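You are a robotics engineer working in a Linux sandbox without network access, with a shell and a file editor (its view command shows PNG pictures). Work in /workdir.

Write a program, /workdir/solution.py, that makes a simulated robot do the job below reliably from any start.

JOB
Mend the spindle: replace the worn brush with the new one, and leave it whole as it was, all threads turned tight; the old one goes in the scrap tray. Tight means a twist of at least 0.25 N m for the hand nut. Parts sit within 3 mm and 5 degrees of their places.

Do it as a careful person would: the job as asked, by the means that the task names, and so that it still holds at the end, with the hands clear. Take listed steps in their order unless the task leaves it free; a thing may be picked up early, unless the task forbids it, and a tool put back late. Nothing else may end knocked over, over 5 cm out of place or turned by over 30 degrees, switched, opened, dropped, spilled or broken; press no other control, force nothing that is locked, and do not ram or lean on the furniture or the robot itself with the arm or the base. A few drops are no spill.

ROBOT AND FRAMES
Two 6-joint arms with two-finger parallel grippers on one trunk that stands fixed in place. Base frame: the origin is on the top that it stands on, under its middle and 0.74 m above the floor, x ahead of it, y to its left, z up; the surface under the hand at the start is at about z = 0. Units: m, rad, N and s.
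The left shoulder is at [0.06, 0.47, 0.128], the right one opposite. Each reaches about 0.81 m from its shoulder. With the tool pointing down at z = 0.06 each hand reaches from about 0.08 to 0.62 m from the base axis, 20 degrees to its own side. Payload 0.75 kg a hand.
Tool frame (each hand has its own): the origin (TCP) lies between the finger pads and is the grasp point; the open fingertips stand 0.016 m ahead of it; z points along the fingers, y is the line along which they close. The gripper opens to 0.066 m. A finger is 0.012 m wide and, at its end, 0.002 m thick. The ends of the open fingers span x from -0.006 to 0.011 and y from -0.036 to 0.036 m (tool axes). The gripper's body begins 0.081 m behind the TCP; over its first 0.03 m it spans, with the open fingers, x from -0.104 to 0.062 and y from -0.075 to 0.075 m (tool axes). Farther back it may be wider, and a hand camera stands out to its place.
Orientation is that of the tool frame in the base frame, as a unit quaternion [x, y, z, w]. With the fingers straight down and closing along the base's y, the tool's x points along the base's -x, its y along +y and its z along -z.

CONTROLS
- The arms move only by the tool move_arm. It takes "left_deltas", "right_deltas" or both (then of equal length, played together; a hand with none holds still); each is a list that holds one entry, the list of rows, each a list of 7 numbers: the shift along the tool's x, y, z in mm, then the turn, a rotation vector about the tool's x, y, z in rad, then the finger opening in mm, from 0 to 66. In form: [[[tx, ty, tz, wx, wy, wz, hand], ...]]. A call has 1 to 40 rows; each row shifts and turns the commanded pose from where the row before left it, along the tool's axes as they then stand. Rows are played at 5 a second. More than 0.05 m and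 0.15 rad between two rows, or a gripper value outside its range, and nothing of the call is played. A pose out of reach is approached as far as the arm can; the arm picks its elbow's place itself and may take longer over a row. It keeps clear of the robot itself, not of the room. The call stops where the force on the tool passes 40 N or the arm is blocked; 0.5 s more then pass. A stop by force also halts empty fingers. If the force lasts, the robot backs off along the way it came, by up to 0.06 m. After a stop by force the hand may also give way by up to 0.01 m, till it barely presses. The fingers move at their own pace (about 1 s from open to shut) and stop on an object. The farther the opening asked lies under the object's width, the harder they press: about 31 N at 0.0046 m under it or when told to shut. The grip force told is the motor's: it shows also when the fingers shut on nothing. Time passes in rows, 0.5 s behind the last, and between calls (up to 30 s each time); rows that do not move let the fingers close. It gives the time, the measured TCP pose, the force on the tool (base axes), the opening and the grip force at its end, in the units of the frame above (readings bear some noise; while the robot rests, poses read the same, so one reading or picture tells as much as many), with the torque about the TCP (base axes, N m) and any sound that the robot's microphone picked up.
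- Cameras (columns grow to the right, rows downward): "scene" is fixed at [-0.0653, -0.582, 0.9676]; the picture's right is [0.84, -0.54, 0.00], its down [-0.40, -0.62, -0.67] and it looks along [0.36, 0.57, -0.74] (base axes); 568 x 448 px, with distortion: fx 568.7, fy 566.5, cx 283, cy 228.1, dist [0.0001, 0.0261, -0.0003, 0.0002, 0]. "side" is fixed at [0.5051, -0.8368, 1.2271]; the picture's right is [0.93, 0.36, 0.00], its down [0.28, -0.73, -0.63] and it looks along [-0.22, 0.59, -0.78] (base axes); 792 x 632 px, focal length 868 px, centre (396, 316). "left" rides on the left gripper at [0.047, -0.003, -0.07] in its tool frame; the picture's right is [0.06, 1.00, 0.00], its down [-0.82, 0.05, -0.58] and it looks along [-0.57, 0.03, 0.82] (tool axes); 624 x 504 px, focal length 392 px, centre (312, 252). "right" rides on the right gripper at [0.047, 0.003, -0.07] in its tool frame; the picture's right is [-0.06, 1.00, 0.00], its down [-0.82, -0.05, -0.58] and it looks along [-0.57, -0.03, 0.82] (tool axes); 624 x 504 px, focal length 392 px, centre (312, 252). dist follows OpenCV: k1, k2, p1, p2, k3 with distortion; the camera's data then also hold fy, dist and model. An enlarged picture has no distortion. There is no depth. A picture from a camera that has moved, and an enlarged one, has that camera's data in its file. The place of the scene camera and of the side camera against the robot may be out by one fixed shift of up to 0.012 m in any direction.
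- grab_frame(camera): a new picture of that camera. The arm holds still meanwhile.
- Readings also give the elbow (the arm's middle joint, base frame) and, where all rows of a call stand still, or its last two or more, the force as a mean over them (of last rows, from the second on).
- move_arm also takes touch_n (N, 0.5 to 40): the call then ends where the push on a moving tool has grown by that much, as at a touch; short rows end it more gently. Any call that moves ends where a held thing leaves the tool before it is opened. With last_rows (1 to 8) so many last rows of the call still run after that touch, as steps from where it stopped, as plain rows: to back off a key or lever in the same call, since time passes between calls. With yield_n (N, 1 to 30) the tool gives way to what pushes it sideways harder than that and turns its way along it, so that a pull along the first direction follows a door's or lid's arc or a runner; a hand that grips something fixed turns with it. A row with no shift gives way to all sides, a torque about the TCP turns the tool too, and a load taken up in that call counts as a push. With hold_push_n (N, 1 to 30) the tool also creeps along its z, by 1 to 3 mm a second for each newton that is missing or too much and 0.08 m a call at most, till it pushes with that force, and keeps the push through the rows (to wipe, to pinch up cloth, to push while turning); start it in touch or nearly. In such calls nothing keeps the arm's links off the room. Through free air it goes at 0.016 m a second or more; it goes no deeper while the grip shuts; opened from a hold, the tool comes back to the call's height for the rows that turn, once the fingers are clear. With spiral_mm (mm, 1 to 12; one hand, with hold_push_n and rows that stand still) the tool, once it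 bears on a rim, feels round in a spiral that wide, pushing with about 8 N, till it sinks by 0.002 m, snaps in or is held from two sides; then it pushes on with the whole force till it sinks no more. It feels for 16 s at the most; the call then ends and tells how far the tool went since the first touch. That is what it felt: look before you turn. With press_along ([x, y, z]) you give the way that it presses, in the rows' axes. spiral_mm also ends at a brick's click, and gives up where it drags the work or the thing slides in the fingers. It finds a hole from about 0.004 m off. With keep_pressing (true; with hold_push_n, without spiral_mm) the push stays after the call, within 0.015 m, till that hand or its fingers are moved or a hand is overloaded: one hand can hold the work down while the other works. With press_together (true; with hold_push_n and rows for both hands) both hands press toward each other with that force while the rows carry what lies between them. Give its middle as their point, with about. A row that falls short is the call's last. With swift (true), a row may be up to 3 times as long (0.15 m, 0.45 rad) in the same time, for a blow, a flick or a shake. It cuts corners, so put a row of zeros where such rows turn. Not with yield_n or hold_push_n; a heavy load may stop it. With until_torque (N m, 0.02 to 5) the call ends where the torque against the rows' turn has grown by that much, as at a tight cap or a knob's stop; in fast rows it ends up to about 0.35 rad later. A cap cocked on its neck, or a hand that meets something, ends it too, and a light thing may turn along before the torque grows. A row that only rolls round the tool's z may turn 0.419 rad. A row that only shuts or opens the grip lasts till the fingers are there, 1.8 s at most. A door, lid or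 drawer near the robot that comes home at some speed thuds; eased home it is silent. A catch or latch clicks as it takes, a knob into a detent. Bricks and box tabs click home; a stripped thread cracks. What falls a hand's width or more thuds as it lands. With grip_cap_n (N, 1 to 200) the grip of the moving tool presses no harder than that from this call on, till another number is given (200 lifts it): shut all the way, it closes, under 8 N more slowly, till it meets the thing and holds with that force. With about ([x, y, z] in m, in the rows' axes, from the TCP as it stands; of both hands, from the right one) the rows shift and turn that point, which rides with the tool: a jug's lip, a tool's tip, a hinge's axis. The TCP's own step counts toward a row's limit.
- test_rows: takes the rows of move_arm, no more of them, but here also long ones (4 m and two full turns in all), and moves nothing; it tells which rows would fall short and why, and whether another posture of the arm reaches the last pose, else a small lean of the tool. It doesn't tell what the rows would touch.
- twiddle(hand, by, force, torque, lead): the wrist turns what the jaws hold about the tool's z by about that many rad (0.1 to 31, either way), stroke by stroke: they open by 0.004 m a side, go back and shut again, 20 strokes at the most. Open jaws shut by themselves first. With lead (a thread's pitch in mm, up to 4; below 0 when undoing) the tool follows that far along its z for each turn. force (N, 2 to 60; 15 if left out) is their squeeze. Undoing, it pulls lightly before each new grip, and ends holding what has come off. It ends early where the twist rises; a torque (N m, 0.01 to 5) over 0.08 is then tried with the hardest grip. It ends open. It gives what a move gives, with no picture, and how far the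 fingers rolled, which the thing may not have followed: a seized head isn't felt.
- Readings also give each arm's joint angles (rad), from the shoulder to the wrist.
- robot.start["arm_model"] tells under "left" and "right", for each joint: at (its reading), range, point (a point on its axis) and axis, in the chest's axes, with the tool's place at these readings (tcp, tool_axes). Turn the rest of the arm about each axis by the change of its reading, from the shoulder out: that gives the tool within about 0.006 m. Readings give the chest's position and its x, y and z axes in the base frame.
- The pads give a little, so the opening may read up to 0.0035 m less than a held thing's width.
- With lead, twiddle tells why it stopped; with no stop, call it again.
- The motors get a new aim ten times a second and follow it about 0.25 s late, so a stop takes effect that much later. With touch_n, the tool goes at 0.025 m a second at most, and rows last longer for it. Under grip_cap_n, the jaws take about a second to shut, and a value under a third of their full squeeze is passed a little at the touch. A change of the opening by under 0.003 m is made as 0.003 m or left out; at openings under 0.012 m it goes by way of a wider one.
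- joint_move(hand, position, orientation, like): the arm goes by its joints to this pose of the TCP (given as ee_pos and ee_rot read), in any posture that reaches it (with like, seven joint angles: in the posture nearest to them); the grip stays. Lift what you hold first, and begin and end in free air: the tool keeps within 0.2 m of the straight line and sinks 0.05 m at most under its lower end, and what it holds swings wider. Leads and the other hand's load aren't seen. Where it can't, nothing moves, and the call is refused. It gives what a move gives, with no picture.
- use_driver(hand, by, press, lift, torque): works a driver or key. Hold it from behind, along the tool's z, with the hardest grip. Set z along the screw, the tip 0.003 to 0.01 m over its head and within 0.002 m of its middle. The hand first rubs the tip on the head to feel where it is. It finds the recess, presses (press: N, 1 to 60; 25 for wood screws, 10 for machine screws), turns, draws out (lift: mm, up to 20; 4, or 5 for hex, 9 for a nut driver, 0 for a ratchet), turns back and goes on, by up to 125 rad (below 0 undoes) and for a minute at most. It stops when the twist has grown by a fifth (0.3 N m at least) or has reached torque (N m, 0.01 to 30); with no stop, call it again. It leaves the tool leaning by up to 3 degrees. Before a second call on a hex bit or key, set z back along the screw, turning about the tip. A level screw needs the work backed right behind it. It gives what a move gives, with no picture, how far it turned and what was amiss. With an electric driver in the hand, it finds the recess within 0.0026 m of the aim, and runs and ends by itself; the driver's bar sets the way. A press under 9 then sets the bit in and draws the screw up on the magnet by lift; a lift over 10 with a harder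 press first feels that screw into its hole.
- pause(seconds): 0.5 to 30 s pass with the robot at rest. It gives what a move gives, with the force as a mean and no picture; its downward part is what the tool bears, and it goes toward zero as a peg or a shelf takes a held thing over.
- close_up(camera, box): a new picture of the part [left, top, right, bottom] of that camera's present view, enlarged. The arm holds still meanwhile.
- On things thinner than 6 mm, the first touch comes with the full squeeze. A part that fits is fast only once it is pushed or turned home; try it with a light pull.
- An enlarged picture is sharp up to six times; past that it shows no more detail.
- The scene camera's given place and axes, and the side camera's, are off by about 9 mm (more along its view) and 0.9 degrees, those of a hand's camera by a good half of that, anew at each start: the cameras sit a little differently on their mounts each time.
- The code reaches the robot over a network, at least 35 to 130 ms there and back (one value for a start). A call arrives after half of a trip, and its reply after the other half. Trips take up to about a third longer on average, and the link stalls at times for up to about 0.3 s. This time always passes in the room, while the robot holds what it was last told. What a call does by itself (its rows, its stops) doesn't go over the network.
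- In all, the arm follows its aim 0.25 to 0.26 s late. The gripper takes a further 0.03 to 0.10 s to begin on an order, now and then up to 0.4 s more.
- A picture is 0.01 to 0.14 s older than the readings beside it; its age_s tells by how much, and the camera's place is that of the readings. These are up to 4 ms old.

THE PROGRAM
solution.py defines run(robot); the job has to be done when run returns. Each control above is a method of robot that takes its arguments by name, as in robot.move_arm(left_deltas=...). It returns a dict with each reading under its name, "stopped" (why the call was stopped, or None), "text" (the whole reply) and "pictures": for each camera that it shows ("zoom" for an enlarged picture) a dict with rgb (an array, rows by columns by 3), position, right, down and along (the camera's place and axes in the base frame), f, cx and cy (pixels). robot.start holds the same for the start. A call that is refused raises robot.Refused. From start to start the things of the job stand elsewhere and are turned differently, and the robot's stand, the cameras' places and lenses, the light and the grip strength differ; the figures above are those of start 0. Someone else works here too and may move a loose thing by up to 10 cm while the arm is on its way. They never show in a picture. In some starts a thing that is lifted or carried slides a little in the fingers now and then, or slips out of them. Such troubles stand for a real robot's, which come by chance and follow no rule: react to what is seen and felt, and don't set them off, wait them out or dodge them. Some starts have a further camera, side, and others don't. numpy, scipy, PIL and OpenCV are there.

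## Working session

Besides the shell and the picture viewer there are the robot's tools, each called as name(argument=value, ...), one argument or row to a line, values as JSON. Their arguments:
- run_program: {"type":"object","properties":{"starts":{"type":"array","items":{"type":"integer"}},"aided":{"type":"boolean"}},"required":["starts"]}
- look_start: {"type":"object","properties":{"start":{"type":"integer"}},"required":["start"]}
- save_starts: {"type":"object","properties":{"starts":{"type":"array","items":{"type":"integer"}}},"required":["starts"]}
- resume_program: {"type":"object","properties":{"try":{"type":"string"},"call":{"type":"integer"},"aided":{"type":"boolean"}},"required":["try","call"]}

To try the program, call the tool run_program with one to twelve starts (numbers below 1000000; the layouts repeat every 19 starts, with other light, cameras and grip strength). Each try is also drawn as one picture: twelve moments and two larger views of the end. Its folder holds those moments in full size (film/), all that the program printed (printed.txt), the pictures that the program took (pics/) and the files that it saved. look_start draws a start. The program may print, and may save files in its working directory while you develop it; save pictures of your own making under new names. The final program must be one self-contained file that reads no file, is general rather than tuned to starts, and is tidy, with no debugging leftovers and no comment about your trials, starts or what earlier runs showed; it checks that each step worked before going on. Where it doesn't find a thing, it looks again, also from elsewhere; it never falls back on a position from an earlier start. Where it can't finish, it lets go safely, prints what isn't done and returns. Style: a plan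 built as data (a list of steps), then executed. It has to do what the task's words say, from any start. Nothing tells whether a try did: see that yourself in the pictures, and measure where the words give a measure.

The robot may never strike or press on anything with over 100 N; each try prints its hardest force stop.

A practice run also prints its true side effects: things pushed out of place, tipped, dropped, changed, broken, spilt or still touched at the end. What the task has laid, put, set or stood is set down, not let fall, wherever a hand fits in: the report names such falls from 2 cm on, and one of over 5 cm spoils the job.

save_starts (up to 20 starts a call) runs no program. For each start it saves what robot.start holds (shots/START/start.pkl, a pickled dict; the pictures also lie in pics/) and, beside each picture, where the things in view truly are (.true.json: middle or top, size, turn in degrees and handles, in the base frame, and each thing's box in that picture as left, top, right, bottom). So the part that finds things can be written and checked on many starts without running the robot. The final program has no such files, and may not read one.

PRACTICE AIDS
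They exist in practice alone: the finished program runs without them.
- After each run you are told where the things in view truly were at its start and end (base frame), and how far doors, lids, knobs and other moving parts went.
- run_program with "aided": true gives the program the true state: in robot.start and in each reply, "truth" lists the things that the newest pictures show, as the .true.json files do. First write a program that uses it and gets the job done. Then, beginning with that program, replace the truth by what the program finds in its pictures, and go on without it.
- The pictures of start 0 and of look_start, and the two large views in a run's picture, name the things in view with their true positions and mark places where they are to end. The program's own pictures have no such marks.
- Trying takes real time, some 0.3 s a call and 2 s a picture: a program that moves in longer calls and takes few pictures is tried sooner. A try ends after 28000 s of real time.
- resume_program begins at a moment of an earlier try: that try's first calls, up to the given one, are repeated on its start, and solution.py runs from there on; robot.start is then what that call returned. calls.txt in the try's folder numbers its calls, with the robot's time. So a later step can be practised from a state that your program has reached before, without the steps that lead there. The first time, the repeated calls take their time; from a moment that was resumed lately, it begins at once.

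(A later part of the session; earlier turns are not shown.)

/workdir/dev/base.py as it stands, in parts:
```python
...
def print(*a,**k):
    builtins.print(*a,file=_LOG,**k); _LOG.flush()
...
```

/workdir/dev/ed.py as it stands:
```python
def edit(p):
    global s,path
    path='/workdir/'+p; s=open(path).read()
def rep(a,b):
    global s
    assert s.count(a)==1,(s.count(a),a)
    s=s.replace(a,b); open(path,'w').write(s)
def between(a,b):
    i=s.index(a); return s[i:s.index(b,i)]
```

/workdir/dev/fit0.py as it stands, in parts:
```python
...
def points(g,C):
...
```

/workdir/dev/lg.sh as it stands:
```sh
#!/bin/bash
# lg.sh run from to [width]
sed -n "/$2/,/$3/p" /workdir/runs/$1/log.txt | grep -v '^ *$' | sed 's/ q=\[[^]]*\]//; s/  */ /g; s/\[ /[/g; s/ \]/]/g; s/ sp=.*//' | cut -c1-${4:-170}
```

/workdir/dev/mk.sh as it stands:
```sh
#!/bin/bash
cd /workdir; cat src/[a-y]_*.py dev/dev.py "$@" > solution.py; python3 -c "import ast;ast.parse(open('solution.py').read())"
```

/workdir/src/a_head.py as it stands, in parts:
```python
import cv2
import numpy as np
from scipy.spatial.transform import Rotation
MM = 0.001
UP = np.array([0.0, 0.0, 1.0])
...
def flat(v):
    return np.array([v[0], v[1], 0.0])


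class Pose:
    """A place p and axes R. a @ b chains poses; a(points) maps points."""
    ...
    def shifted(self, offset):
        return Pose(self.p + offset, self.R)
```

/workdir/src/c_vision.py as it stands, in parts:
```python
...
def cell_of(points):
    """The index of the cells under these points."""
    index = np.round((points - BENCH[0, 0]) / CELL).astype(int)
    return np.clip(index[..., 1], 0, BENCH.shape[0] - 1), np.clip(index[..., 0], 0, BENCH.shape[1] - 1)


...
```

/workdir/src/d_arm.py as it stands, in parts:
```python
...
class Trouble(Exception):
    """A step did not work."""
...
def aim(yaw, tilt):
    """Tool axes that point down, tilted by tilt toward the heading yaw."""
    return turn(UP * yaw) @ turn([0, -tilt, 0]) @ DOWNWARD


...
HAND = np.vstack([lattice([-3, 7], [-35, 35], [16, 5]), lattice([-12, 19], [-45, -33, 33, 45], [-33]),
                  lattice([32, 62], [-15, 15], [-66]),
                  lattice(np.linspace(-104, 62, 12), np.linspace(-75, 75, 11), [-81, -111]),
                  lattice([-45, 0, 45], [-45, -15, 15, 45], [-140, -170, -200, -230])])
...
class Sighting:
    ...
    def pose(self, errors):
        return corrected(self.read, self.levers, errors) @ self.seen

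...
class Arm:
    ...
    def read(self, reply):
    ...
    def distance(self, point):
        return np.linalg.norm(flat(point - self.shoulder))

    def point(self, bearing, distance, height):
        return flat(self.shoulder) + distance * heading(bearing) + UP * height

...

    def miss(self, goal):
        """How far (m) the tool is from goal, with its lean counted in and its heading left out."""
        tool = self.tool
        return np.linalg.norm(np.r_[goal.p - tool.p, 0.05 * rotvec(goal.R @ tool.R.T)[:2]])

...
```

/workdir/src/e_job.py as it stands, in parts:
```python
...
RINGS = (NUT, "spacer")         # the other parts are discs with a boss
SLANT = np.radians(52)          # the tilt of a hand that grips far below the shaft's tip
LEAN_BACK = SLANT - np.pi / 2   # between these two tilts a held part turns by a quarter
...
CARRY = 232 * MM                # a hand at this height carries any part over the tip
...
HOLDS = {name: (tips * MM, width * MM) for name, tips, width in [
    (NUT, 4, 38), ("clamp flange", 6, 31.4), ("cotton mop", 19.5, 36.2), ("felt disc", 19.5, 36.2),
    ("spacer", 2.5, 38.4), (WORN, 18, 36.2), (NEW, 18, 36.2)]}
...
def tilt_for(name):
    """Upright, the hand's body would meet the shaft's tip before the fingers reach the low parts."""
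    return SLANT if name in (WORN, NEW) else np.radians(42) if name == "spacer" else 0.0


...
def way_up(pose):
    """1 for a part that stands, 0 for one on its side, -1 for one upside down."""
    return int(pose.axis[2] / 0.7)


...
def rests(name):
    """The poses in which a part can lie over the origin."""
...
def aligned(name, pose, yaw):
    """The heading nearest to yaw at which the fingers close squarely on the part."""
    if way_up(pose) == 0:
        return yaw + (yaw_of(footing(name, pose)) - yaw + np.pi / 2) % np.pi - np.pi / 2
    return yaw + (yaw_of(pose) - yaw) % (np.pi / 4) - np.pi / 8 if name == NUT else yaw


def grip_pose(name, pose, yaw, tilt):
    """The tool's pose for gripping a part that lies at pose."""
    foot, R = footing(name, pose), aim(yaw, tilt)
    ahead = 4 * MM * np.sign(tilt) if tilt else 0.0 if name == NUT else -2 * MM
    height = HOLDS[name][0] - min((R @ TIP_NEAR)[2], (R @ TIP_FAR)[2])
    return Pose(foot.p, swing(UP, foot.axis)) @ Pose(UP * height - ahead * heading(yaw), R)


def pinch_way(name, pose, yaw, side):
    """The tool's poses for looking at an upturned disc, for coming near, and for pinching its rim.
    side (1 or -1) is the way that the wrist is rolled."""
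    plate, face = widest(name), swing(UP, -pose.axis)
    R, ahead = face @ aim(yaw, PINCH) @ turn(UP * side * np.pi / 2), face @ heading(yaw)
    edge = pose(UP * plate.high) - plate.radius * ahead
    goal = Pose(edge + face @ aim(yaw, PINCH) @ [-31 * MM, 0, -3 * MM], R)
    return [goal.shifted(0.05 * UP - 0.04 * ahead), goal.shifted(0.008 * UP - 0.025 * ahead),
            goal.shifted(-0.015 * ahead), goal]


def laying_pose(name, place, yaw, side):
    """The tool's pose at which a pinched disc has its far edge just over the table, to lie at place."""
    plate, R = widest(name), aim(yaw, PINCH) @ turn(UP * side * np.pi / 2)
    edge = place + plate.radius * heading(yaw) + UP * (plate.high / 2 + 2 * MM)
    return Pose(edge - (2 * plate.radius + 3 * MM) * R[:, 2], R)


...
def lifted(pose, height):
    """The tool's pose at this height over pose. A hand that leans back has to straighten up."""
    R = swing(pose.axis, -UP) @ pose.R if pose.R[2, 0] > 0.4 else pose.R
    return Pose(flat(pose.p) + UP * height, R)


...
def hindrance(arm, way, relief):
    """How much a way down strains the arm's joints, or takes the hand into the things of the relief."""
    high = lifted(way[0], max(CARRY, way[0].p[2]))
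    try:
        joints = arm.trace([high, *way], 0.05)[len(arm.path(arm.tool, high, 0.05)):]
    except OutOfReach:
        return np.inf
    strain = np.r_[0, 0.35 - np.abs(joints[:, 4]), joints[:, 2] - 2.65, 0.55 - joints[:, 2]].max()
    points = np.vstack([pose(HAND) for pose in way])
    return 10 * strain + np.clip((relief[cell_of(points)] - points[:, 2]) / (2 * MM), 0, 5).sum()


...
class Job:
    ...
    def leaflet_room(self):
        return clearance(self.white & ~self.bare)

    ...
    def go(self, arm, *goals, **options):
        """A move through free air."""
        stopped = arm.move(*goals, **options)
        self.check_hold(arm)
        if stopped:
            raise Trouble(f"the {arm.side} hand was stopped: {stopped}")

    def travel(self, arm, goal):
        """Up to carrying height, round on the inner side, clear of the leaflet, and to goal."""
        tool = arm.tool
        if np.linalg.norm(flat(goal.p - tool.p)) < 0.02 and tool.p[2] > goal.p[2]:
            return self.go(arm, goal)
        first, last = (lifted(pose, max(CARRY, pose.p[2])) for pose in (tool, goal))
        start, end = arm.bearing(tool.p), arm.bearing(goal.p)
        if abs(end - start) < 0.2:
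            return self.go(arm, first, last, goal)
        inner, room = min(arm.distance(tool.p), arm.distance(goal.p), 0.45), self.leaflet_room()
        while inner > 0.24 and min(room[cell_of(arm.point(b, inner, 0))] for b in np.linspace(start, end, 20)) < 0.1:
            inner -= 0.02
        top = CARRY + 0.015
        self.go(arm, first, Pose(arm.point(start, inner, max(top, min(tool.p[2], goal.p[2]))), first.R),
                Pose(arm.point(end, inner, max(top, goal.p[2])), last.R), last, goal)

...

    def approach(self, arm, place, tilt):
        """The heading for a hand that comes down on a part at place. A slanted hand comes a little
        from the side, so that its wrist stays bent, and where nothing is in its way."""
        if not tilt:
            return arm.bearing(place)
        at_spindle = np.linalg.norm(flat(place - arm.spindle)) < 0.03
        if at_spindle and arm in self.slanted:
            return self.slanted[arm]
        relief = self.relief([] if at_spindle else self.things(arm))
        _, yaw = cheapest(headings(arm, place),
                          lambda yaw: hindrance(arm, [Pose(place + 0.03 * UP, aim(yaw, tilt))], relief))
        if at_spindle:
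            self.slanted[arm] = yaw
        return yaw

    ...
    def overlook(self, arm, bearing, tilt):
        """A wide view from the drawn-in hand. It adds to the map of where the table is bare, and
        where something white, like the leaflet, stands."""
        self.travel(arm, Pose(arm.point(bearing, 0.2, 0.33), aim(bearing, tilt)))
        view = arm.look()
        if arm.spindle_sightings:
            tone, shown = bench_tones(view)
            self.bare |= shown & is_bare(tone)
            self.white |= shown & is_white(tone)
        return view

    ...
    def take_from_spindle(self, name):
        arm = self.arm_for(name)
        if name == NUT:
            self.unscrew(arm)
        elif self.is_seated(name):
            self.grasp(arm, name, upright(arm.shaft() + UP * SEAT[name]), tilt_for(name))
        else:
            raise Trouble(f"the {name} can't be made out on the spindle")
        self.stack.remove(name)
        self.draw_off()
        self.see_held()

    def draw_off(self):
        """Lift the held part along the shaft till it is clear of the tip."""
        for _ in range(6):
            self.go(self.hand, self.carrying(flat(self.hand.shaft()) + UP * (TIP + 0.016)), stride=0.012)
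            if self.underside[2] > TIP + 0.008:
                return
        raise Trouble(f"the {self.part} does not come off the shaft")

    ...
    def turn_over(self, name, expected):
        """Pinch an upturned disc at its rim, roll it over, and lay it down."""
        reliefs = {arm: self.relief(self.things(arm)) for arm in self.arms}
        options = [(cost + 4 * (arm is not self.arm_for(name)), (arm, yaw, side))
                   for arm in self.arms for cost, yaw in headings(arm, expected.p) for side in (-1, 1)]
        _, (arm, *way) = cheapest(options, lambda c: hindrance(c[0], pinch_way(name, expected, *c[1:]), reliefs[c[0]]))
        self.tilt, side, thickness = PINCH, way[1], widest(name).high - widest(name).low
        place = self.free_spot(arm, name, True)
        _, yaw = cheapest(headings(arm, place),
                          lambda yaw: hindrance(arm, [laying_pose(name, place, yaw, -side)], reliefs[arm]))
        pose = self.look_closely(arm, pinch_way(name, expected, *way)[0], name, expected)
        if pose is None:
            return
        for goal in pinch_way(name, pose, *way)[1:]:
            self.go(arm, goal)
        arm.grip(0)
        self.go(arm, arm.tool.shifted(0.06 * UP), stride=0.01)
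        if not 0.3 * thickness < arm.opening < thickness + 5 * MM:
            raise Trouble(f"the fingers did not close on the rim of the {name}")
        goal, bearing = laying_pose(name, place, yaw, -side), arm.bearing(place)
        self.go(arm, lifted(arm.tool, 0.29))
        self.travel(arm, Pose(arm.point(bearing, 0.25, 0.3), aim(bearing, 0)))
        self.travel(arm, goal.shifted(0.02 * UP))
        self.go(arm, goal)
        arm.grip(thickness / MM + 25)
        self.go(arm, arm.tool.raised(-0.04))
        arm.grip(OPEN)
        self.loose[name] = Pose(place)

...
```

```bash
cd /workdir && cat runs/027_start4/printed.txt | tail -30; echo ----; cat runs/027_start11/printed.txt | tail -30; echo; tail -30 runs/027_start4/log.txt | cut -c1-260; echo ....; tail -30 runs/027_start11/log.txt | cut -c1-260
```

```text
UPSET new brush None
Trying to recover new brush: the right hand was stopped: stopped in row 2 (right hand): the force on the tool passed its limit at 60 N (the readings a @61
Trying to recover new brush: the right hand was stopped: stopped in row 2 (right hand): the force on the tool passed its limit at 43 N (the readings a @71
AFTER new brush None
Trying to take off the hand nut: the right hand can't reach [ 0.2  -0.25  0.26]. @76
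Trying to take off the hand nut: the right hand can't reach [ 0.2  -0.25  0.26]. @76
Trying to let go safely: the right hand can't reach [ 0.2  -0.25  0.26]. @76
Trying to let go safely: the right hand can't reach [ 0.2  -0.25  0.26]. @76
Not done: take off the hand nut; take off the clamp flange; upset clamp flange; recover clamp flange; after clamp flange; take off the cotton mop; ups @76
----
UPSET new brush ([320, 20, 51], 90)
Trying to recover new brush: the fingers did not close on the rim of the new brush. @62
Trying to recover new brush: the right hand can't reach [0.28 0.02 0.23]. @63
CRASH OutOfReach("the right hand can't reach [0.28 0.02 0.23]")

  R travel                 t=136 p=[ 125.  -279.8  300.8] F=[0. 3. 3.] Tz=-0.02 o=66.0 q=[-0.04  1.84  0.02]  miss [-0.   0.9  0.8] 0.4
  #9 identify like=0.77 up=-1.00 share=0.81 n=129 p=[ 153.6 -198.5   18.3] d=[ 1.2  2.6 18.3] lean=[ 0.22 -0.02] sp=[0.6 0.9 1.5 1.3 1.4]
  R travel                 t=149 p=[ 192.4 -262.4   81.5] F=[ 1. -0.  3.] Tz=0.08 o=66.0 q=[ 0.99  1.28 -0.94]  miss [-2.6  1.  -0.9] 0.4
  #10 see_loose share=0.94 n=149 p=[ 155.2 -199.3   11. ] d=[ 1.6 -0.8 -7.3] lean=[ 0.   -0.35] sp=[0.2 0.6 0.4 0.3 0.3]
  #11 identify like=0.73 up=-1.00 share=0.95 n=150 p=[ 155.2 -199.3   11.1] d=[ 1.5 -0.8 23.3] lean=[ 0.01 -0.34] sp=[0.2 0.6 0.4 0.3 0.3]
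  R turn_over              t=154 p=[ 190.6 -252.4   35.9] F=[ 0. -8. 17.] Tz=0.00 o=64.4 q=[ 1.09  1.17 -1.12]  miss [ 2.  -0.8  2.7] 0.8
  R turn_over              t=155 p=[ 191.3 -252.2   36.2] F=[-1. -2.  7.] Tz=-0.10 o=64.7 q=[ 1.11  1.17 -1.11] stopped in row 2 (right hand): the force on the tool passed its limit at 60 N (the readings are from after the stop); the commanded pose is now the 
!! Trying to recover new brush: the right hand was stopped: stopped in row 2 (right hand): the force on the tool passed its limit at 60 N (the readings are from after the stop); the commanded pose is now the measured one. (call 61)
  R regain                 t=157 p=[ 189.4 -252.6  239.7] F=[ 0.  0. -4.] Tz=-0.03 o=66.0 q=[ 0.96  1.6  -0.36]  miss [-1.9 -0.4 -2.3] 1.6
  R travel                 t=161 p=[ 125.2 -280.   331.8] F=[-1. -2. -4.] Tz=0.02 o=66.0 q=[-0.04  1.91  0.03]  miss [-0.1  0.7  1.8] 0.6
  R travel                 t=171 p=[ 125.6 -280.2  300.7] F=[1. 2. 3.] Tz=0.03 o=66.0 q=[-0.04  1.85  0.02]  miss [0.2 0.5 0.7] 0.1
  #12 identify like=0.77 up=-1.00 share=0.84 n=133 p=[ 153.7 -198.7   16.9] d=[ 1.3  3.9 16.9] lean=[0.31 0.07] sp=[0.5 0.8 1.5 1.2 1.4]
  R travel                 t=188 p=[ 218.4 -238.    81.5] F=[1. 0. 2.] Tz=0.07 o=66.0 q=[0.77 1.49 2.19]  miss [-0.8  1.2  0.5] 0.2
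  #13 see_loose share=0.91 n=143 p=[ 157.  -196.9   12.2] d=[ 3.3  1.8 -4.7] lean=[-0.7   0.09] sp=[0.5 0.2 0.4 0.3 0.3]
  #14 identify like=0.74 up=-1.00 share=0.91 n=143 p=[ 157.  -196.9   12.2] d=[ 3.2  1.8 25.9] lean=[-0.71  0.1 ] sp=[0.5 0.2 0.4 0.3 0.3]
  R turn_over              t=194 p=[ 209.8 -231.5   36.1] F=[ 2. -4. 14.] Tz=0.02 o=64.6 q=[0.81 1.39 2.09]  miss [-0.2 -2.   2.8] 0.5
  R turn_over              t=195 p=[ 210.1 -231.6   36.5] F=[-2. -1.  6.] Tz=-0.01 o=65.1 q=[0.82 1.39 2.09] stopped in row 2 (right hand): the force on the tool passed its limit at 43 N (the readings are from after the stop); the commanded pose is now the mea
!! Trying to recover new brush: the right hand was stopped: stopped in row 2 (right hand): the force on the tool passed its limit at 43 N (the readings are from after the stop); the commanded pose is now the measured one. (call 71)
  R regain                 t=197 p=[ 209.6 -232.4  240.7] F=[ 0. -0. -3.] Tz=0.04 o=66.0 q=[0.85 1.83 2.61]  miss [-0.5 -0.8 -1.3] 1.1
== 3 after new brush (call 72)
AFTER new brush None
== 4 take off the hand nut (call 76)
!! Trying to take off the hand nut: the right hand can't reach [ 0.2  -0.25  0.26]. (call 76)
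!! Trying to take off the hand nut: the right hand can't reach [ 0.2  -0.25  0.26]. (call 76)
== x let go safely (call 76)
!! Trying to let go safely: the right hand can't reach [ 0.2  -0.25  0.26]. (call 76)
!! Trying to let go safely: the right hand can't reach [ 0.2  -0.25  0.26]. (call 76)
!! Not done: take off the hand nut; take off the clamp flange; upset clamp flange; recover clamp flange; after clamp flange; take off the cotton mop; upset cotton mop; recover cotton mop; after cotton mop; take off the felt disc; upset felt disc; recover felt 
errors left [ 0.    0.13  0.22 -2.75 -0.27 -0.93  0.04  0.06  0.06  0.06 -0.   -0.06 -0.06  1.63  0.23 -0.49  0.05] [0.23 0.21 0.  ]
errors right [ 0.01  0.04  0.2   2.12  1.69 -1.06 -0.05  0.2  -0.13  0.07  0.06 -0.07  0.06  0.44 -0.18 -0.01 -0.06] [0.22 0.2  0.  ]
....
  #9 identify like=0.55 up=0.00 share=0.87 n=200 p=[313.1  20.4  63.7] d=[-9.  10.1 63.7] lean=[ 35.61 -44.88] sp=[1.5 0.1 0.2 0.2 0.2]
  R travel                 t=147 p=[258.1  -4.1 164. ] F=[0. 1. 3.] Tz=-0.14 o=65.9 q=[-0.95  1.3  -1.75]  miss [-1.   0.5 -0.7] 0.5
  #10 see_loose share=0.82 n=144 p=[312.   24.1  51.3] d=[ -1.    3.7 -12.4] lean=[ 35.87 -44.68] sp=[0.8 0.2 0.2 0.2 0.2]
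  #11 identify like=0.55 up=-0.01 share=0.83 n=145 p=[312.1  24.1  51. ] d=[-16.   22.8  37.3] lean=[ 35.85 -44.69] sp=[0.8 0.2 0.2 0.2 0.2]
  R turn_over              t=154 p=[268.2   5.9  99.3] F=[-0.  1.  2.] Tz=-0.14 o=65.9 q=[-1.    1.2  -1.61]  miss [ 1.   0.5 -0.7] 0.3
  R turn_over              t=155 p=[273.8   9.6  85.6] F=[-0. -5.  1.] Tz=-0.12 o=65.9 q=[-1.01  1.19 -1.6 ]  miss [ 0.8 -0.6  0.2] 0.4
  R turn_over              t=156 p=[282.   17.4  75.3] F=[-1. -6.  1.] Tz=-0.12 o=65.9 q=[-1.03  1.16 -1.59]  miss [ 0.2  0.1 -0.2] 0.4
  R turn_over grip         t=158 p=[282.6  19.6  75.7] F=[-0. -4.  1.] Tz=0.04 o=0.0 q=[-1.03  1.16 -1.59] 
  R turn_over              t=160 p=[282.2  18.6 134.6] F=[ 1.  0. -3.] Tz=0.13 o=0.0 q=[-0.98  1.24 -1.73]  miss [-0.4 -1.  -1.2] 0.3
!! Trying to recover new brush: the fingers did not close on the rim of the new brush. (call 62)
  R regain grip            t=161 p=[282.4  19.3 138. ] F=[ 1.  4. -2.] Tz=0.04 o=65.9 q=[-0.98  1.24 -1.73] 
!! Trying to recover new brush: the right hand can't reach [0.28 0.02 0.23]. (call 63)
== CRASH ES['r%d'%self.robot.n]=(self.robot.n,state(self)); _regain(self)
                                                           ~~~~~~~^^^^^^
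  File "solution.py", line 1724, in regain
    self.go(arm, arm.tool.shifted(0.02 * UP), lifted(arm.tool, CARRY + 0.01))
    ~~~~~~~^^^^^^^^^^^^^^^^^^^^^^^^^^^^^^^^^^^^^^^^^^^^^^^^^^^^^^^^^^^^^^^^^^
  File "solution.py", line 1122, in go
    stopped = arm.move(*goals, **options)
  File "solution.py", line 1820, in w_move
    P=self.trace(goals,o.get('stride',0.03)); s0=self.drag; s1=self.rows(P)[1]; n=CLOCK[0]
  File "solution.py", line 825, in trace
    postures.append(self.reach(pose, postures[-1], anchor))
                    ~~~~~~~~~~^^^^^^^^^^^^^^^^^^^^^^^^^^^^
  File "solution.py", line 815, in reach
    raise OutOfReach(f"the {self.side} hand can't reach {np.round(goal.p, 2)}")
<run_path>.OutOfReach: the right hand can't reach [0.28 0.02 0.23]

errors left [ 0.    0.05 -0.   -0.21 -1.37 -0.37  0.03  0.1   0.03 -0.02  0.01 -0.19 -0.02  1.01  0.02 -0.16  0.02] [0.29 0.2  0.  ]
errors right [-0.02  0.18  0.09 -2.98  0.92 -0.83 -0.18  0.22 -0.05  0.    0.03  0.11  0.02  0.85  0.18 -0.98 -0.05] [0.29 0.19 0.  ]
```

```bash
cd /workdir && cat dev/dev.py
```

```text
import builtins, pickle, sys, os, traceback
np.set_printoptions(precision=2, suppress=True, linewidth=200)
_LOG=open('log.txt','w'); REC=[]; CLOCK=[0]; JOB=[None]; MOVES=[]; ARMS={}; TRUTH={}
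def log(*a):
    builtins.print(*a,file=_LOG); _LOG.flush()
def tru(r,name):
    for t in r.get('truth',[]):
        if t['name']==name and 'centre' in t: return t
def extra(r): return ' | '.join(l for l in r['text'].split('\n') if not l.startswith(('left','right','chest','clock')))
def show(A,tag=''):
    p=A.tool.p*1000
    J=JOB[0]
    if J and J.hand is A: p=J.underside*1000; tag+='*'
    if A.spindle_sightings and np.linalg.norm(flat(A.tool.p-A.spindle))<0.03: p=p-flat(A.shaft())*1000; tag+='@S'
    log(f"  {A.side[0].upper()} {tag:22s} t={A.reply['clock']:.0f} p={np.round(p,1)} F={np.round(A.force,0)} Tz={A.torque[2]:.2f} o={A.opening*1000:.1f} q={A.joints[3:]} {A.reply['stopped'] or ''}")
def rec(tag,view,things=()):
    REC.append(dict(tag=tag,rgb=cv2.imencode('.jpg',view.rgb,[1,96])[1].tobytes(),f=view.f,centre=view.centre,p=view.pose.p,R=view.pose.R,free=cv2.imencode('.png',view.free)[1].tobytes(),things=[([(s.radius/MM,s.low/MM,s.high/MM,s.colour,s.crisp,s.sides) for s in (shp(n))],p.p,p.R) for n,p in things]))
    return len(REC)-1
def shp(n): return SHAPES[n] if isinstance(n,str) else stack_shape(n) if (not n or isinstance(n[0],str)) else n
def dump():
    pickle.dump(REC,open('rec.pkl','wb'))
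def caller(skip=('play','move','settle','grip','wrapped','locate','w_play','w_locate','w_track','w_move','go','press','c_play')):
    f=sys._getframe(2); via=[]
    while f.f_code.co_name in skip or f.f_code.co_name.startswith('<'):
        if f.f_code.co_name in('settle','grip'): via.append(f.f_code.co_name)
        f=f.f_back
    return ' '.join([f.f_code.co_name]+via)
FULL=['worn brush','spacer','felt disc','cotton mop','clamp flange','hand nut']
_play=Arm.play
def w_play(self,rows,**o):
    ARMS[self.side]=self; r=_play(self,rows,**o); show(self,caller()); CLOCK[0]+=1
    if any(k in o for k in('spiral_mm','until_torque','hold_push_n')) or 'sound' in self.reply['text'] or 'heard' in self.reply['text']: log('      ',extra(self.reply)[:300])
    return r
Arm.play=w_play
_locate=locate; _track=track; _depth=[0]
def note(view,solids,fit,guess,others,tag):
    i=rec(tag+' %.2f'%fit.share,view,[(solids,fit.pose),*others])
    log(f"  #{i} {tag} share={fit.share:.2f} n={fit.count} p={np.round(fit.pose.p*1000,1)} d={np.round((fit.pose.p-guess.p)*1000,1)} lean={np.degrees(fit.pose.axis[:2])} sp={np.round(fit.spread[:5],1)}")
def w_locate(view,solids,guess,reach,others=(),floor=None):
    _depth[0]+=1
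    try: fit=_locate(view,solids,guess,reach,others,floor)
    finally: _depth[0]-=1
    if not _depth[0]: note(view,solids,fit,guess,others,caller())
    return fit
def w_track(views,solids,pose,shift=10.0,lean=3.0,others=(),reach=2.5):
    fit=_track(views,solids,pose,shift,lean,others,reach)
    if not _depth[0]: note(views[0],solids,fit,pose,others,caller())
    return fit
locate=w_locate; track=w_track

_move=Arm.move
def w_move(self,*goals,**o):
    P=self.trace(goals,o.get('stride',0.03)); s0=self.drag; s1=self.rows(P)[1]; n=CLOCK[0]
    r=_move(self,*goals,**o); MOVES.append(dict(side=self.side,P=P,s0=s0,s1=s1,q=self.joints,n=n,held=JOB[0].hand is self,stopped=r)); e=(self.tool.p-goals[-1].p)*1000
    _LOG.seek(_LOG.tell()-1); log(' miss',np.round(e,1),'%.1f'%np.degrees(np.linalg.norm(rotvec(self.tool.R.T@goals[-1].R)))); return r
Arm.move=w_move
```

```bash
cd /workdir && cat > tmp/p.py <<'EOF'
exec(open('/workdir/dev/ed.py').read())
edit('src/d_arm.py')
rep('''    def miss(self, goal):''','''    def drawn_in(self, bearing, tilt=0.0):
        return Pose(self.point(bearing, 0.2, 0.33), aim(bearing, tilt))

    def unwind(self):
        """Go by the joints to the drawn-in pose, however the wrist is twisted."""
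        bearing = float(self.bearing(self.tool.p))
        goal, like = self.drawn_in(bearing), [bearing, *self.robot.start[f"{self.side}_joint angles"][1:]]
        self.read(self.robot.joint_move(hand=self.side, position=goal.p.tolist(), like=like,
                                        orientation=Rotation.from_matrix(goal.R).as_quat().tolist()))

    def miss(self, goal):''')
edit('src/e_job.py')
rep(between('''    def travel(self, arm, goal):''','''    def approach(self, arm, place, tilt):'''),'''    def rise(self, arm):
        """Raise the hand to carrying height, or as far as it goes."""
        for height in np.arange(CARRY + 0.01, arm.tool.p[2] + 0.02, -0.02):
            with suppress(OutOfReach):
                return self.go(arm, arm.tool.shifted(0.02 * UP), lifted(arm.tool, height))

    def route(self, arm, goal):
        """Up to carrying height, round on the inner side, clear of the leaflet, and to goal."""
        tool = arm.tool
        if np.linalg.norm(flat(goal.p - tool.p)) < 0.02 and tool.p[2] > goal.p[2]:
            return [goal]
        first, last = (lifted(pose, max(CARRY, pose.p[2])) for pose in (tool, goal))
        start, end = arm.bearing(tool.p), arm.bearing(goal.p)
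        if abs(end - start) < 0.2:
            return [first, last, goal]
        inner, room = min(arm.distance(tool.p), arm.distance(goal.p), 0.45), self.leaflet_room()
        while inner > 0.24 and min(room[cell_of(arm.point(b, inner, 0))] for b in np.linspace(start, end, 20)) < 0.1:
            inner -= 0.02
        top = CARRY + 0.015
        return [first, Pose(arm.point(start, inner, max(top, min(tool.p[2], goal.p[2]))), first.R),
                Pose(arm.point(end, inner, max(top, goal.p[2])), last.R), last, goal]

    def travel(self, arm, goal):
        """Follow the route to goal. An arm that can't do so from its posture is unwound first."""
        try:
            self.go(arm, *self.route(arm, goal))
        except OutOfReach:
            self.rise(arm)
            arm.unwind()
            self.go(arm, *self.route(arm, goal))

    def stand_back(self, arm):
        if arm.distance(arm.tool.p) > 0.25:
            self.travel(arm, arm.drawn_in(arm.bearing(arm.tool.p)))

''')
rep("self.travel(arm, Pose(arm.point(bearing, 0.2, 0.33), aim(bearing, tilt)))","self.travel(arm, arm.drawn_in(bearing, tilt))")
rep('''                self.draw_off()
            elif arm.tool.p[2] < CARRY - 0.01:
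                self.go(arm, arm.tool.shifted(0.02 * UP), lifted(arm.tool, CARRY + 0.01))
''','''                self.draw_off()
            self.rise(arm)
''')
rep('''    high = lifted(way[0], max(CARRY, way[0].p[2]))
    try:''','''    high, points = lifted(way[0], max(CARRY, way[0].p[2])), np.vstack([pose(HAND) for pose in way])
    if points[:, 2].min() < -5 * MM:
        return np.inf
    try:''')
rep('''    points = np.vstack([pose(HAND) for pose in way])
    return 10''','''    return 10''')
rep("[-31 * MM, 0, -3 * MM]","[31 * MM * way_up(pose), 0, -3 * MM]")
edit('src/a_head.py')
rep("import cv2\n","from contextlib import suppress\n\nimport cv2\n")
EOF
python3 tmp/p.py; cat src/[a-y]_*.py > tmp/s.py; cat > tmp/q.py <<'EOF'
exec(open('/workdir/tmp/s.py').read())
for n in HOLDS:
    out=[]
    for r in rests(n)[:3]:
        if n in RINGS or way_up(r)==1:
            out.append([round(grip_pose(n,r,aligned(n,r,0),t)(HAND)[:,2].min()*1000) for t in (0,SLANT,LEAN_BACK,tilt_for(n))])
        else: out.append([round(pinch_way(n,r,y,1)[-1](HAND)[:,2].min()*1000) for y in (0,1.5,3)])
    print(n,out, n not in RINGS and round(laying_pose(n,np.zeros(3),0,1)(HAND)[:,2].min()*1000))
EOF
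python3 tmp/q.py
```

```text
hand nut [[4, 4, 4, 4], [4, 4, 4, 4], [4, 4, 4, 4]] False
clamp flange [[6, 6, 6, 6], [3, 3, 3]] -4
cotton mop [[20, 19, 20, 20], [3, 3, 3], [-224, -24, 72]] 25
felt disc [[20, 19, 20, 20], [3, 3, 3], [-224, -24, 72]] 25
spacer [[3, 2, 3, 2], [3, 2, 3, 2], [3, 2, 3, 2]] False
worn brush [[18, 18, 18, 18], [6, 6, 6], [-224, -25, 70]] 22
new brush [[18, 18, 18, 18], [6, 6, 6], [-224, -25, 70]] 22
```

```bash
cd /workdir && cat > tmp/p.py <<'EOF'
exec(open('/workdir/dev/ed.py').read())
edit('src/e_job.py')
rep('''    high, points = lifted(way[0], max(CARRY, way[0].p[2])), np.vstack([pose(HAND) for pose in way])
    if points[:, 2].min() < -5 * MM:
        return np.inf
    try:''','''    high = lifted(way[0], max(CARRY, way[0].p[2]))
    try:''')
rep('''    return 10 * strain''','''    points = np.vstack([pose(HAND) for pose in way])
    return 10 * strain''')
rep('''        for goal in pinch_way(name, pose, *way)[1:]:
            self.go(arm, goal)
''','''        for goal in pinch_way(name, pose, *way)[1:]:
            if goal(HAND)[:, 2].min() < -3 * MM:
                raise Trouble(f"no finger fits under the rim of the {name}")
            self.go(arm, goal)
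''')
EOF
python3 tmp/p.py; dev/mk.sh dev/e7.py dev/e11.py; echo '027_start4' > tmp/resume.txt; grep -n "call" runs/027_start4/log.txt | cut -c1-100 | tail -12
```

```text
28:== 1 upset new brush (call 35)
44:== 2 recover new brush (call 53)
53:!! Trying to recover new brush: the right hand was stopped: stopped in row 2 (right hand): the fo
63:!! Trying to recover new brush: the right hand was stopped: stopped in row 2 (right hand): the fo
65:== 3 after new brush (call 72)
67:== 4 take off the hand nut (call 76)
68:!! Trying to take off the hand nut: the right hand can't reach [ 0.2  -0.25  0.26]. (call 76)
69:!! Trying to take off the hand nut: the right hand can't reach [ 0.2  -0.25  0.26]. (call 76)
70:== x let go safely (call 76)
71:!! Trying to let go safely: the right hand can't reach [ 0.2  -0.25  0.26]. (call 76)
72:!! Trying to let go safely: the right hand can't reach [ 0.2  -0.25  0.26]. (call 76)
73:!! Not done: take off the hand nut; take off the clamp flange; upset clamp flange; recover clamp 
```

run_program(
  starts=[4,11,0,6],
  aided=true,
)

```text
start 4: the program ran to its end; ended at 744 s after 340 calls; force stops 0; side effects: none; picture: runs/028_start4/film.png
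truly, at the start (base frame, m): new brush middle [0.307, -0.217, 0.016], turned 39.0 degrees; felt disc middle [0.23, 0.2, 0.1], turned -90.0 degrees; cotton mop middle [0.23, 0.2, 0.131], turned -90.0 degrees; clamp flange middle [0.23, 0.2, 0.155], turned -90.0 degrees; hand nut middle [0.23, 0.2, 0.174], turned -90.0 degrees; worn brush middle [0.23, 0.2, 0.056], turned -90.0 degrees; scrap tray top [0.255, -0.008, 0.004], turned 147.0 degrees; leaflet middle [0.541, 0.092, 0.133], turned -102.0 degrees; scrap tray middle [0.255, -0.008, 0.013], turned 147.0 degrees
truly, at the end (base frame, m): new brush middle [0.142, -0.147, 0.016], turned -3.0 degrees; spacer middle [0.23, 0.2, 0.078], turned -90.0 degrees; felt disc middle [0.421, 0.437, 0.016], turned 11.0 degrees; cotton mop middle [0.302, 0.509, 0.016], turned -37.0 degrees; clamp flange middle [0.027, 0.233, 0.009], turned 40.0 degrees; hand nut middle [0.295, 0.404, 0.011], turned -173.0 degrees; worn brush middle [0.23, 0.2, 0.056], turned -90.0 degrees; scrap tray top [0.255, -0.008, 0.004], turned 147.0 degrees; leaflet middle [0.541, 0.092, 0.133], turned -102.0 degrees; scrap tray middle [0.255, -0.008, 0.013], turned 147.0 degrees
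UPSET new brush ([170, -192, 16], 180)
AFTER new brush ([142, -147, 16], 0)
UPSET clamp flange None
AFTER clamp flange ([27, 233, 9], 0)
UPSET cotton mop ([412, 433, 51], 90)
AFTER cotton mop ([302, 509, 16], 0)
UPSET felt disc ([432, 409, 51], 90)
AFTER felt disc ([421, 437, 16], 0)
The spindle is mended. @340

start 11: the program ran to its end; ended at 1009 s after 365 calls; force stops 0; side effects: none; picture: runs/028_start11/film.png
truly, at the start (base frame, m): new brush middle [0.257, -0.03, 0.016], turned 128.0 degrees; felt disc middle [0.28, 0.2, 0.1], turned -90.0 degrees; cotton mop middle [0.28, 0.2, 0.131], turned -90.0 degrees; clamp flange middle [0.28, 0.2, 0.155], turned -90.0 degrees; hand nut middle [0.28, 0.2, 0.174], turned -90.0 degrees; worn brush middle [0.28, 0.2, 0.056], turned -90.0 degrees; scrap tray top [0.44, -0.175, 0.004], turned -90.0 degrees; leaflet middle [0.509, 0.17, 0.133], turned -78.0 degrees
truly, at the end (base frame, m): new brush middle [0.161, -0.151, 0.016], turned 84.0 degrees; spacer middle [0.28, 0.2, 0.078], turned -90.0 degrees; felt disc middle [0.153, 0.029, 0.016], turned -75.0 degrees; cotton mop middle [0.286, 0.546, 0.016], turned -46.0 degrees; clamp flange middle [0.074, 0.233, 0.009], turned 143.0 degrees; hand nut middle [0.296, 0.44, 0.011], turned -165.0 degrees; worn brush middle [0.28, 0.2, 0.056], turned -90.0 degrees; scrap tray top [0.44, -0.175, 0.004], turned -90.0 degrees; scrap tray middle [0.44, -0.175, 0.013], turned -90.0 degrees; leaflet middle [0.509, 0.17, 0.133], turned -78.0 degrees
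UPSET new brush ([94, -136, 51], 90)
AFTER new brush ([161, -151, 16], 0)
UPSET clamp flange ([70, 128, 9], 180)
AFTER clamp flange ([74, 233, 9], 0)
UPSET cotton mop ([121, 61, 51], 90)
AFTER cotton mop ([286, 546, 16], 0)
UPSET felt disc ([155, 5, 16], 180)
Trying to recover felt disc: the left hand was stopped: stopped in row 16 (left hand): the held thing left the tool; the commanded pose is now the mea @343
AFTER felt disc ([153, 29, 16], 0)
The spindle is mended. @365

start 0: the program ran to its end; ended at 947 s after 344 calls; force stops 0; side effects: none; picture: runs/028_start0/film.png
truly, at the start (base frame, m): new brush middle [0.178, -0.146, 0.016], turned 81.0 degrees; felt disc middle [0.28, 0.2, 0.1], turned -90.0 degrees; cotton mop middle [0.28, 0.2, 0.131], turned -90.0 degrees; clamp flange middle [0.28, 0.2, 0.155], turned -90.0 degrees; hand nut middle [0.28, 0.2, 0.174], turned -90.0 degrees; worn brush middle [0.28, 0.2, 0.056], turned -90.0 degrees; scrap tray top [0.44, -0.175, 0.004], turned -90.0 degrees; leaflet middle [0.546, 0.352, 0.133], turned -78.0 degrees
truly, at the end (base frame, m): new brush middle [0.254, -0.229, -0.006], turned -48.0 degrees; spacer middle [0.28, 0.2, 0.078], turned -90.0 degrees; felt disc middle [0.206, 0.755, 0.013], turned -113.0 degrees; cotton mop middle [0.152, 0.032, 0.016], turned -8.0 degrees; clamp flange middle [0.073, 0.212, 0.009], turned -175.0 degrees; hand nut middle [0.295, 0.413, 0.011], turned -172.0 degrees; worn brush middle [0.28, 0.2, 0.056], turned -90.0 degrees; scrap tray top [0.44, -0.175, 0.004], turned -90.0 degrees
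UPSET new brush ([254, -229, -6], 180)
Trying to recover new brush: no finger fits under the rim of the new brush. @56
Trying to recover new brush: no finger fits under the rim of the new brush. @63
AFTER new brush None
UPSET clamp flange None
AFTER clamp flange ([73, 212, 9], 0)
UPSET cotton mop ([117, 3, 51], 90)
AFTER cotton mop None
UPSET felt disc ([280, 634, 51], 98)
Trying to recover felt disc: the fingers did not close on the rim of the felt disc. @307
Trying to recover felt disc: the felt disc was not found. @343
AFTER felt disc ([206, 755, 13], 56)
The spindle is mended. @344

start 6: the program ran to its end; ended at 642 s after 275 calls; force stops 0; side effects: none; picture: runs/028_start6/film.png
truly, at the start (base frame, m): new brush middle [0.257, -0.015, 0.016], turned -116.0 degrees; felt disc middle [0.28, 0.15, 0.1], turned -90.0 degrees; cotton mop middle [0.28, 0.15, 0.131], turned -90.0 degrees; clamp flange middle [0.28, 0.15, 0.155], turned -90.0 degrees; hand nut middle [0.28, 0.15, 0.174], turned -90.0 degrees; worn brush middle [0.28, 0.15, 0.056], turned -90.0 degrees; scrap tray top [0.31, -0.206, 0.004], turned 30.0 degrees; leaflet middle [0.503, 0.278, 0.133], turned -83.0 degrees; scrap tray middle [0.31, -0.206, 0.013], turned 30.0 degrees
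truly, at the end (base frame, m): new brush middle [0.119, -0.148, 0.016], turned 2.0 degrees; spacer middle [0.28, 0.15, 0.078], turned -90.0 degrees; felt disc middle [0.276, 0.555, 0.016], turned -6.0 degrees; cotton mop middle [0.147, 0.012, -0.006], turned -56.0 degrees; clamp flange middle [0.268, 0.357, 0.009], turned -141.0 degrees; hand nut middle [0.083, 0.231, 0.011], turned 119.0 degrees; worn brush middle [0.28, 0.15, 0.056], turned -90.0 degrees; scrap tray top [0.312, -0.209, 0.004], turned 31.0 degrees; leaflet middle [0.503, 0.278, 0.133], turned -83.0 degrees; scrap tray middle [0.312, -0.209, 0.013], turned 31.0 degrees
UPSET new brush ([226, -103, 16], 0)
AFTER new brush ([119, -148, 16], 0)
UPSET clamp flange None
AFTER clamp flange ([268, 357, 9], 0)
UPSET cotton mop ([103, 30, 51], 90)
Trying to recover cotton mop: the fingers did not close on the rim of the cotton mop. @238
Trying to recover cotton mop: no finger fits under the rim of the cotton mop. @246
AFTER cotton mop ([147, 12, -7], 180)
Trying to take off the felt disc: the felt disc slipped out of the fingers. @259
Trying to take off the felt disc: the felt disc slipped out of the fingers. @273
Not done: take off the felt disc; upset felt disc; recover felt disc; after felt disc. @275
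```

```bash
cd /workdir && dev/lg.sh 028_start6 "take off the felt disc" "let go safely" 220 | head -60; grep -c joint_move runs/028_*/calls.txt
```

```text
== 13 take off the felt disc (call 248)
 L travel@S t=587 p=[-12.4 13.6 231.7] F=[1. -2. 2.] Tz=-0.02 o=66.1 miss [-0.4 -2.7 -0.3] 0.4
 #35 see_spindle share=0.75 n=356 p=[289.9 152.2 0.2] d=[0.7 -0. 0.2] lean=[-0.15 0.15]
 #36 is_seated share=0.85 n=294 p=[289.7 152.4 85.1] d=[0. -0. -0.] lean=[-0.18 0.2]
 L grasp@S t=590 p=[-3.3 -0.6 145.] F=[0. -0. 2.] Tz=-0.02 o=66.1 miss [-4.6 1. -0.8] 0.3
 L grasp@S t=591 p=[1.8 -2.1 130.3] F=[1. -2. 3.] Tz=-0.01 o=66.1 miss [0.6 -0.5 -0.5] 0.2
 L grasp@S t=592 p=[1.4 -1.2 122.6] F=[1. -0. 3.] Tz=0.03 o=66.1 miss [0.2 0.4 -0.2] 0.3
 L grasp settle@S t=593 p=[2.6 -2.5 121.2] F=[1. -0. 2.] Tz=0.04 o=66.1 miss [1.4 -0.9 0.4] 0.2
 L grasp settle@S t=594 p=[2.1 -2.4 120.9] F=[0. -2. 2.] Tz=0.03 o=66.1 miss [0.9 -0.8 0.2] 0.3
 L close_on grip@S t=595 p=[1.7 -2.2 121.] F=[1. -2. 3.] Tz=0.00 o=36.5 
 L draw_off*@S t=598 p=[0.1 0.4 192.] F=[0. -0. -3.] Tz=0.00 o=36.5 miss [0.5 0.2 -4.] 0.6
 #37 see_held share=0.73 n=177 p=[290.3 152.5 189.9] d=[0.7 -0.3 -2.1] lean=[0.25 -0.19]
 L travel* t=604 p=[284.6 558.2 41.2] F=[-1. 1. 1.] Tz=-0.02 o=0.0 stopped in row 27 (left hand): the held thing left the tool; the commanded pose is now the measured one miss [-0.3 -1.6 1.2] 0.3
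!! Trying to take off the felt disc: the felt disc slipped out of the fingers. (call 259)
 L regain grip t=606 p=[286.1 558.7 78.7] F=[1. -0. -1.] Tz=-0.03 o=66.1 
 L rise t=608 p=[288.4 557.9 244.1] F=[-1. -0. -2.] Tz=-0.03 o=66.1 miss [2.3 -0.8 2.1] 0.4
 L travel t=610 p=[245.1 543.6 330.7] F=[-0. 0. -2.] Tz=-0.01 o=66.1 miss [-1.2 0.5 0.7] 0.2
 L travel t=620 p=[246.4 543.5 298.4] F=[1. 0. 2.] Tz=0.00 o=66.1 miss [-0.2 1.1 -1.6] 0.3
 #38 identify like=0.98 up=1.00 share=0.87 n=325 p=[284. 557.6 3.6] d=[-1.8 -0. 3.6] lean=[0.03 -0.13]
 GRIP felt disc up=1 at [283. 558. 3.] axis [0. 0. 1.] -> left yaw-b 0.00 tilt 0 None cost 0.0
 L travel t=630 p=[264.8 553.3 102.8] F=[-1. 0. 2.] Tz=-0.01 o=66.1 miss [0.1 2.9 0.1] 0.3
 #39 see_loose share=0.84 n=320 p=[283.8 557.8 -0.9] d=[0.4 0.1 -3.6] lean=[0.12 0.12]
 L grasp t=632 p=[286.4 556.2 59.9] F=[1. 0. 2.] Tz=-0.02 o=66.1 miss [0.3 -2.3 -0.3] 0.2
 L grasp t=633 p=[287.5 558.6 45.4] F=[0. 1. 2.] Tz=-0.05 o=66.1 miss [1.4 0. 0.2] 0.4
 L grasp t=634 p=[284.5 558.9 36.5] F=[-1. 1. 2.] Tz=-0.01 o=66.1 miss [-1.6 0.4 -0.7] 0.2
 L grasp settle t=635 p=[286. 559. 34.4] F=[2. 2. 1.] Tz=-0.01 o=66.1 miss [-0.1 0.4 -0.7] 0.4
 L close_on grip t=637 p=[286.5 558.5 34.1] F=[1. 0. 1.] Tz=-0.02 o=35.5 
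 L take_from_table* t=638 p=[281.4 558.3 40.6] F=[0. -0. 1.] Tz=-0.02 o=0.0 stopped in row 3 (left hand): the held thing left the tool; the commanded pose is now the measured one miss [-2.9 0.6 1.] 0.2
!! Trying to take off the felt disc: the felt disc slipped out of the fingers. (call 273)
 L regain grip t=640 p=[283.2 559.4 75.3] F=[0. -0. -0.] Tz=0.01 o=66.1 
 L rise t=642 p=[284.7 560.9 238.4] F=[1. 1. -3.] Tz=0.00 o=66.1 miss [1.5 1.6 -3.6] 0.8
== x let go safely (call 275)
!! Not done: take off the felt disc; upset felt disc; recover felt disc; after felt disc. (call 275)
errors left [0. 0.19 0.31 -1.32 -2.47 -1.26 0.05 -0.13 0.02 0.03 0.02 -0.05 -0.28 2.32 -0.44 -0.25 0.07] [0.29 0.15 0.]
errors right [0. 0.13 0.34 0.76 -0.64 -0.36 -0.15 0.09 -0.28 0.09 0.05 0.15 0.06 0.98 0.59 -0.83 -0.02] [0.28 0.15 0.]
runs/028_start0/calls.txt:0
runs/028_start11/calls.txt:0
runs/028_start4/calls.txt:0
runs/028_start6/calls.txt:0
```

View /workdir/runs/028_start6/film.png

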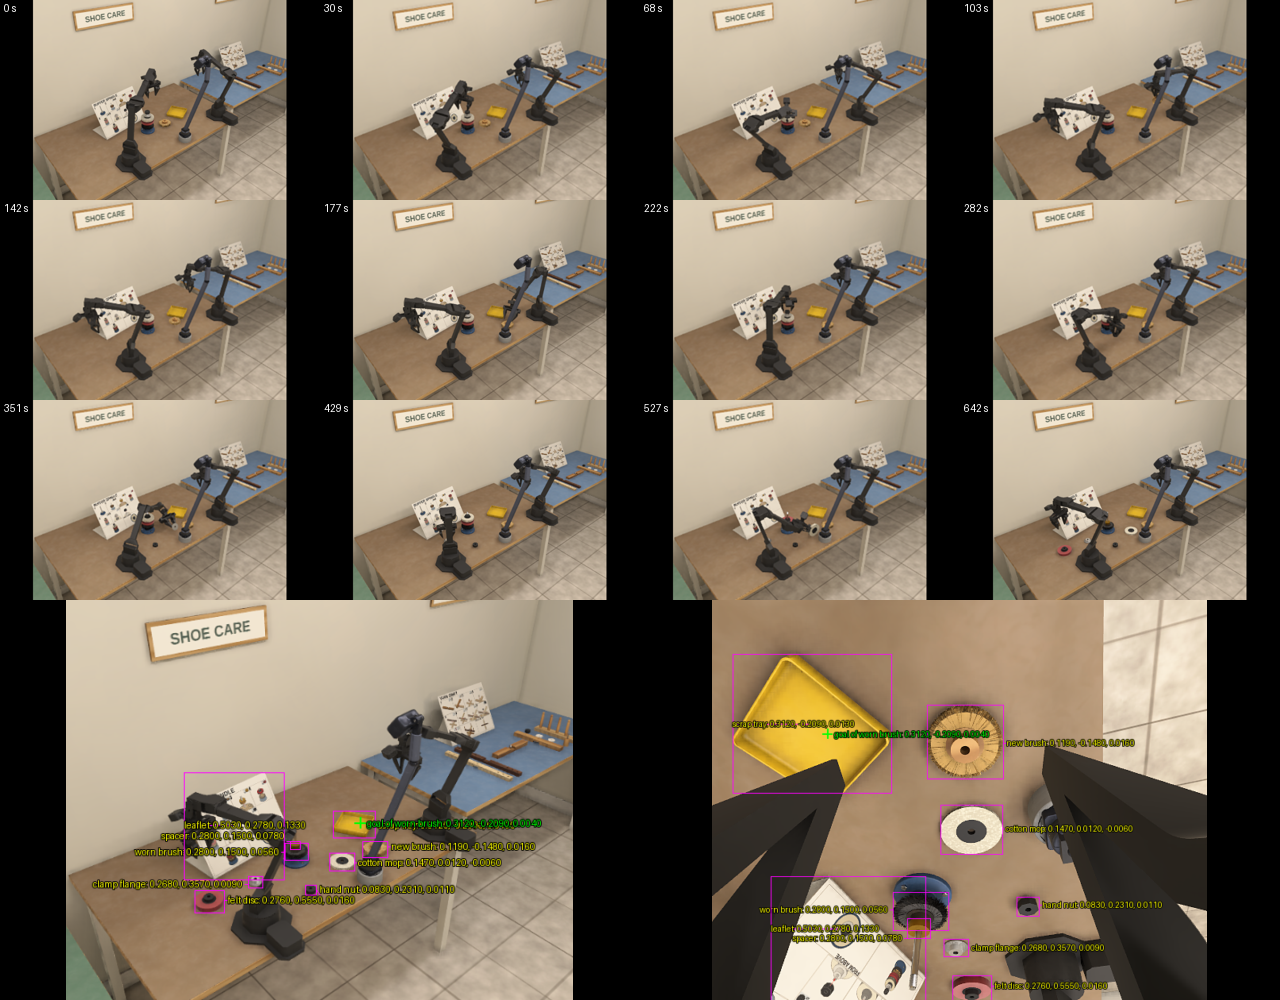

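```bash
cd /workdir && echo '027_start4 027_start11' > tmp/resume.txt; cp dev/e11.py dev/e12.py; cat >> dev/e12.py <<'EOF'
_a3=attempt
def attempt(job,what,*a):
    if what.startswith('take off the clamp'): raise SystemExit
    return _a3(job,what,*a)
_r3=_run
def _run(robot):
    try: _r3(robot)
    except SystemExit: pass
EOF
dev/mk.sh dev/e7.py dev/e12.py
```

```text
(no output)
```

resume_program(
  try="027_start4",
  call=76,
  aided=true,
)

```text
start 4: the program ran to its end; ended at 316 s after 61 calls; force stops 2, the hardest at 60 N; side effects: none; picture: runs/029_start4/film.png
truly, at the start (base frame, m): new brush middle [0.307, -0.217, 0.016], turned 39.0 degrees; felt disc middle [0.23, 0.2, 0.1], turned -90.0 degrees; cotton mop middle [0.23, 0.2, 0.131], turned -90.0 degrees; clamp flange middle [0.23, 0.2, 0.155], turned -90.0 degrees; hand nut middle [0.23, 0.2, 0.174], turned -90.0 degrees; worn brush middle [0.23, 0.2, 0.056], turned -90.0 degrees; scrap tray top [0.255, -0.008, 0.004], turned 147.0 degrees; leaflet middle [0.541, 0.092, 0.133], turned -102.0 degrees; scrap tray middle [0.255, -0.008, 0.013], turned 147.0 degrees
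truly, at the end (base frame, m):
```

resume_program(
  try="027_start11",
  call=62,
  aided=true,
)

```text
start 11: the program ran to its end; ended at 508 s after 116 calls; force stops 0; side effects: none; picture: runs/030_start11/film.png
truly, at the start (base frame, m): new brush middle [0.257, -0.03, 0.016], turned 128.0 degrees; felt disc middle [0.28, 0.2, 0.1], turned -90.0 degrees; cotton mop middle [0.28, 0.2, 0.131], turned -90.0 degrees; clamp flange middle [0.28, 0.2, 0.155], turned -90.0 degrees; hand nut middle [0.28, 0.2, 0.174], turned -90.0 degrees; worn brush middle [0.28, 0.2, 0.056], turned -90.0 degrees; scrap tray top [0.44, -0.175, 0.004], turned -90.0 degrees; leaflet middle [0.509, 0.17, 0.133], turned -78.0 degrees
truly, at the end (base frame, m): new brush middle [0.162, -0.157, 0.016], turned -12.0 degrees; felt disc middle [0.28, 0.2, 0.101], turned -90.0 degrees; cotton mop middle [0.28, 0.2, 0.132], turned -90.0 degrees; clamp flange middle [0.28, 0.2, 0.156], turned -90.0 degrees; hand nut middle [0.068, 0.229, 0.011], turned 115.0 degrees; worn brush middle [0.28, 0.2, 0.056], turned -90.0 degrees; scrap tray top [0.44, -0.175, 0.004], turned -90.0 degrees; leaflet middle [0.509, 0.17, 0.133], turned -78.0 degrees
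Trying to recover new brush: the right hand can't reach [0.31 0.01 0.25]. @86
Trying to recover new brush: the new brush slipped out of the fingers. @119
AFTER new brush ([162, -157, 16], 0)
```

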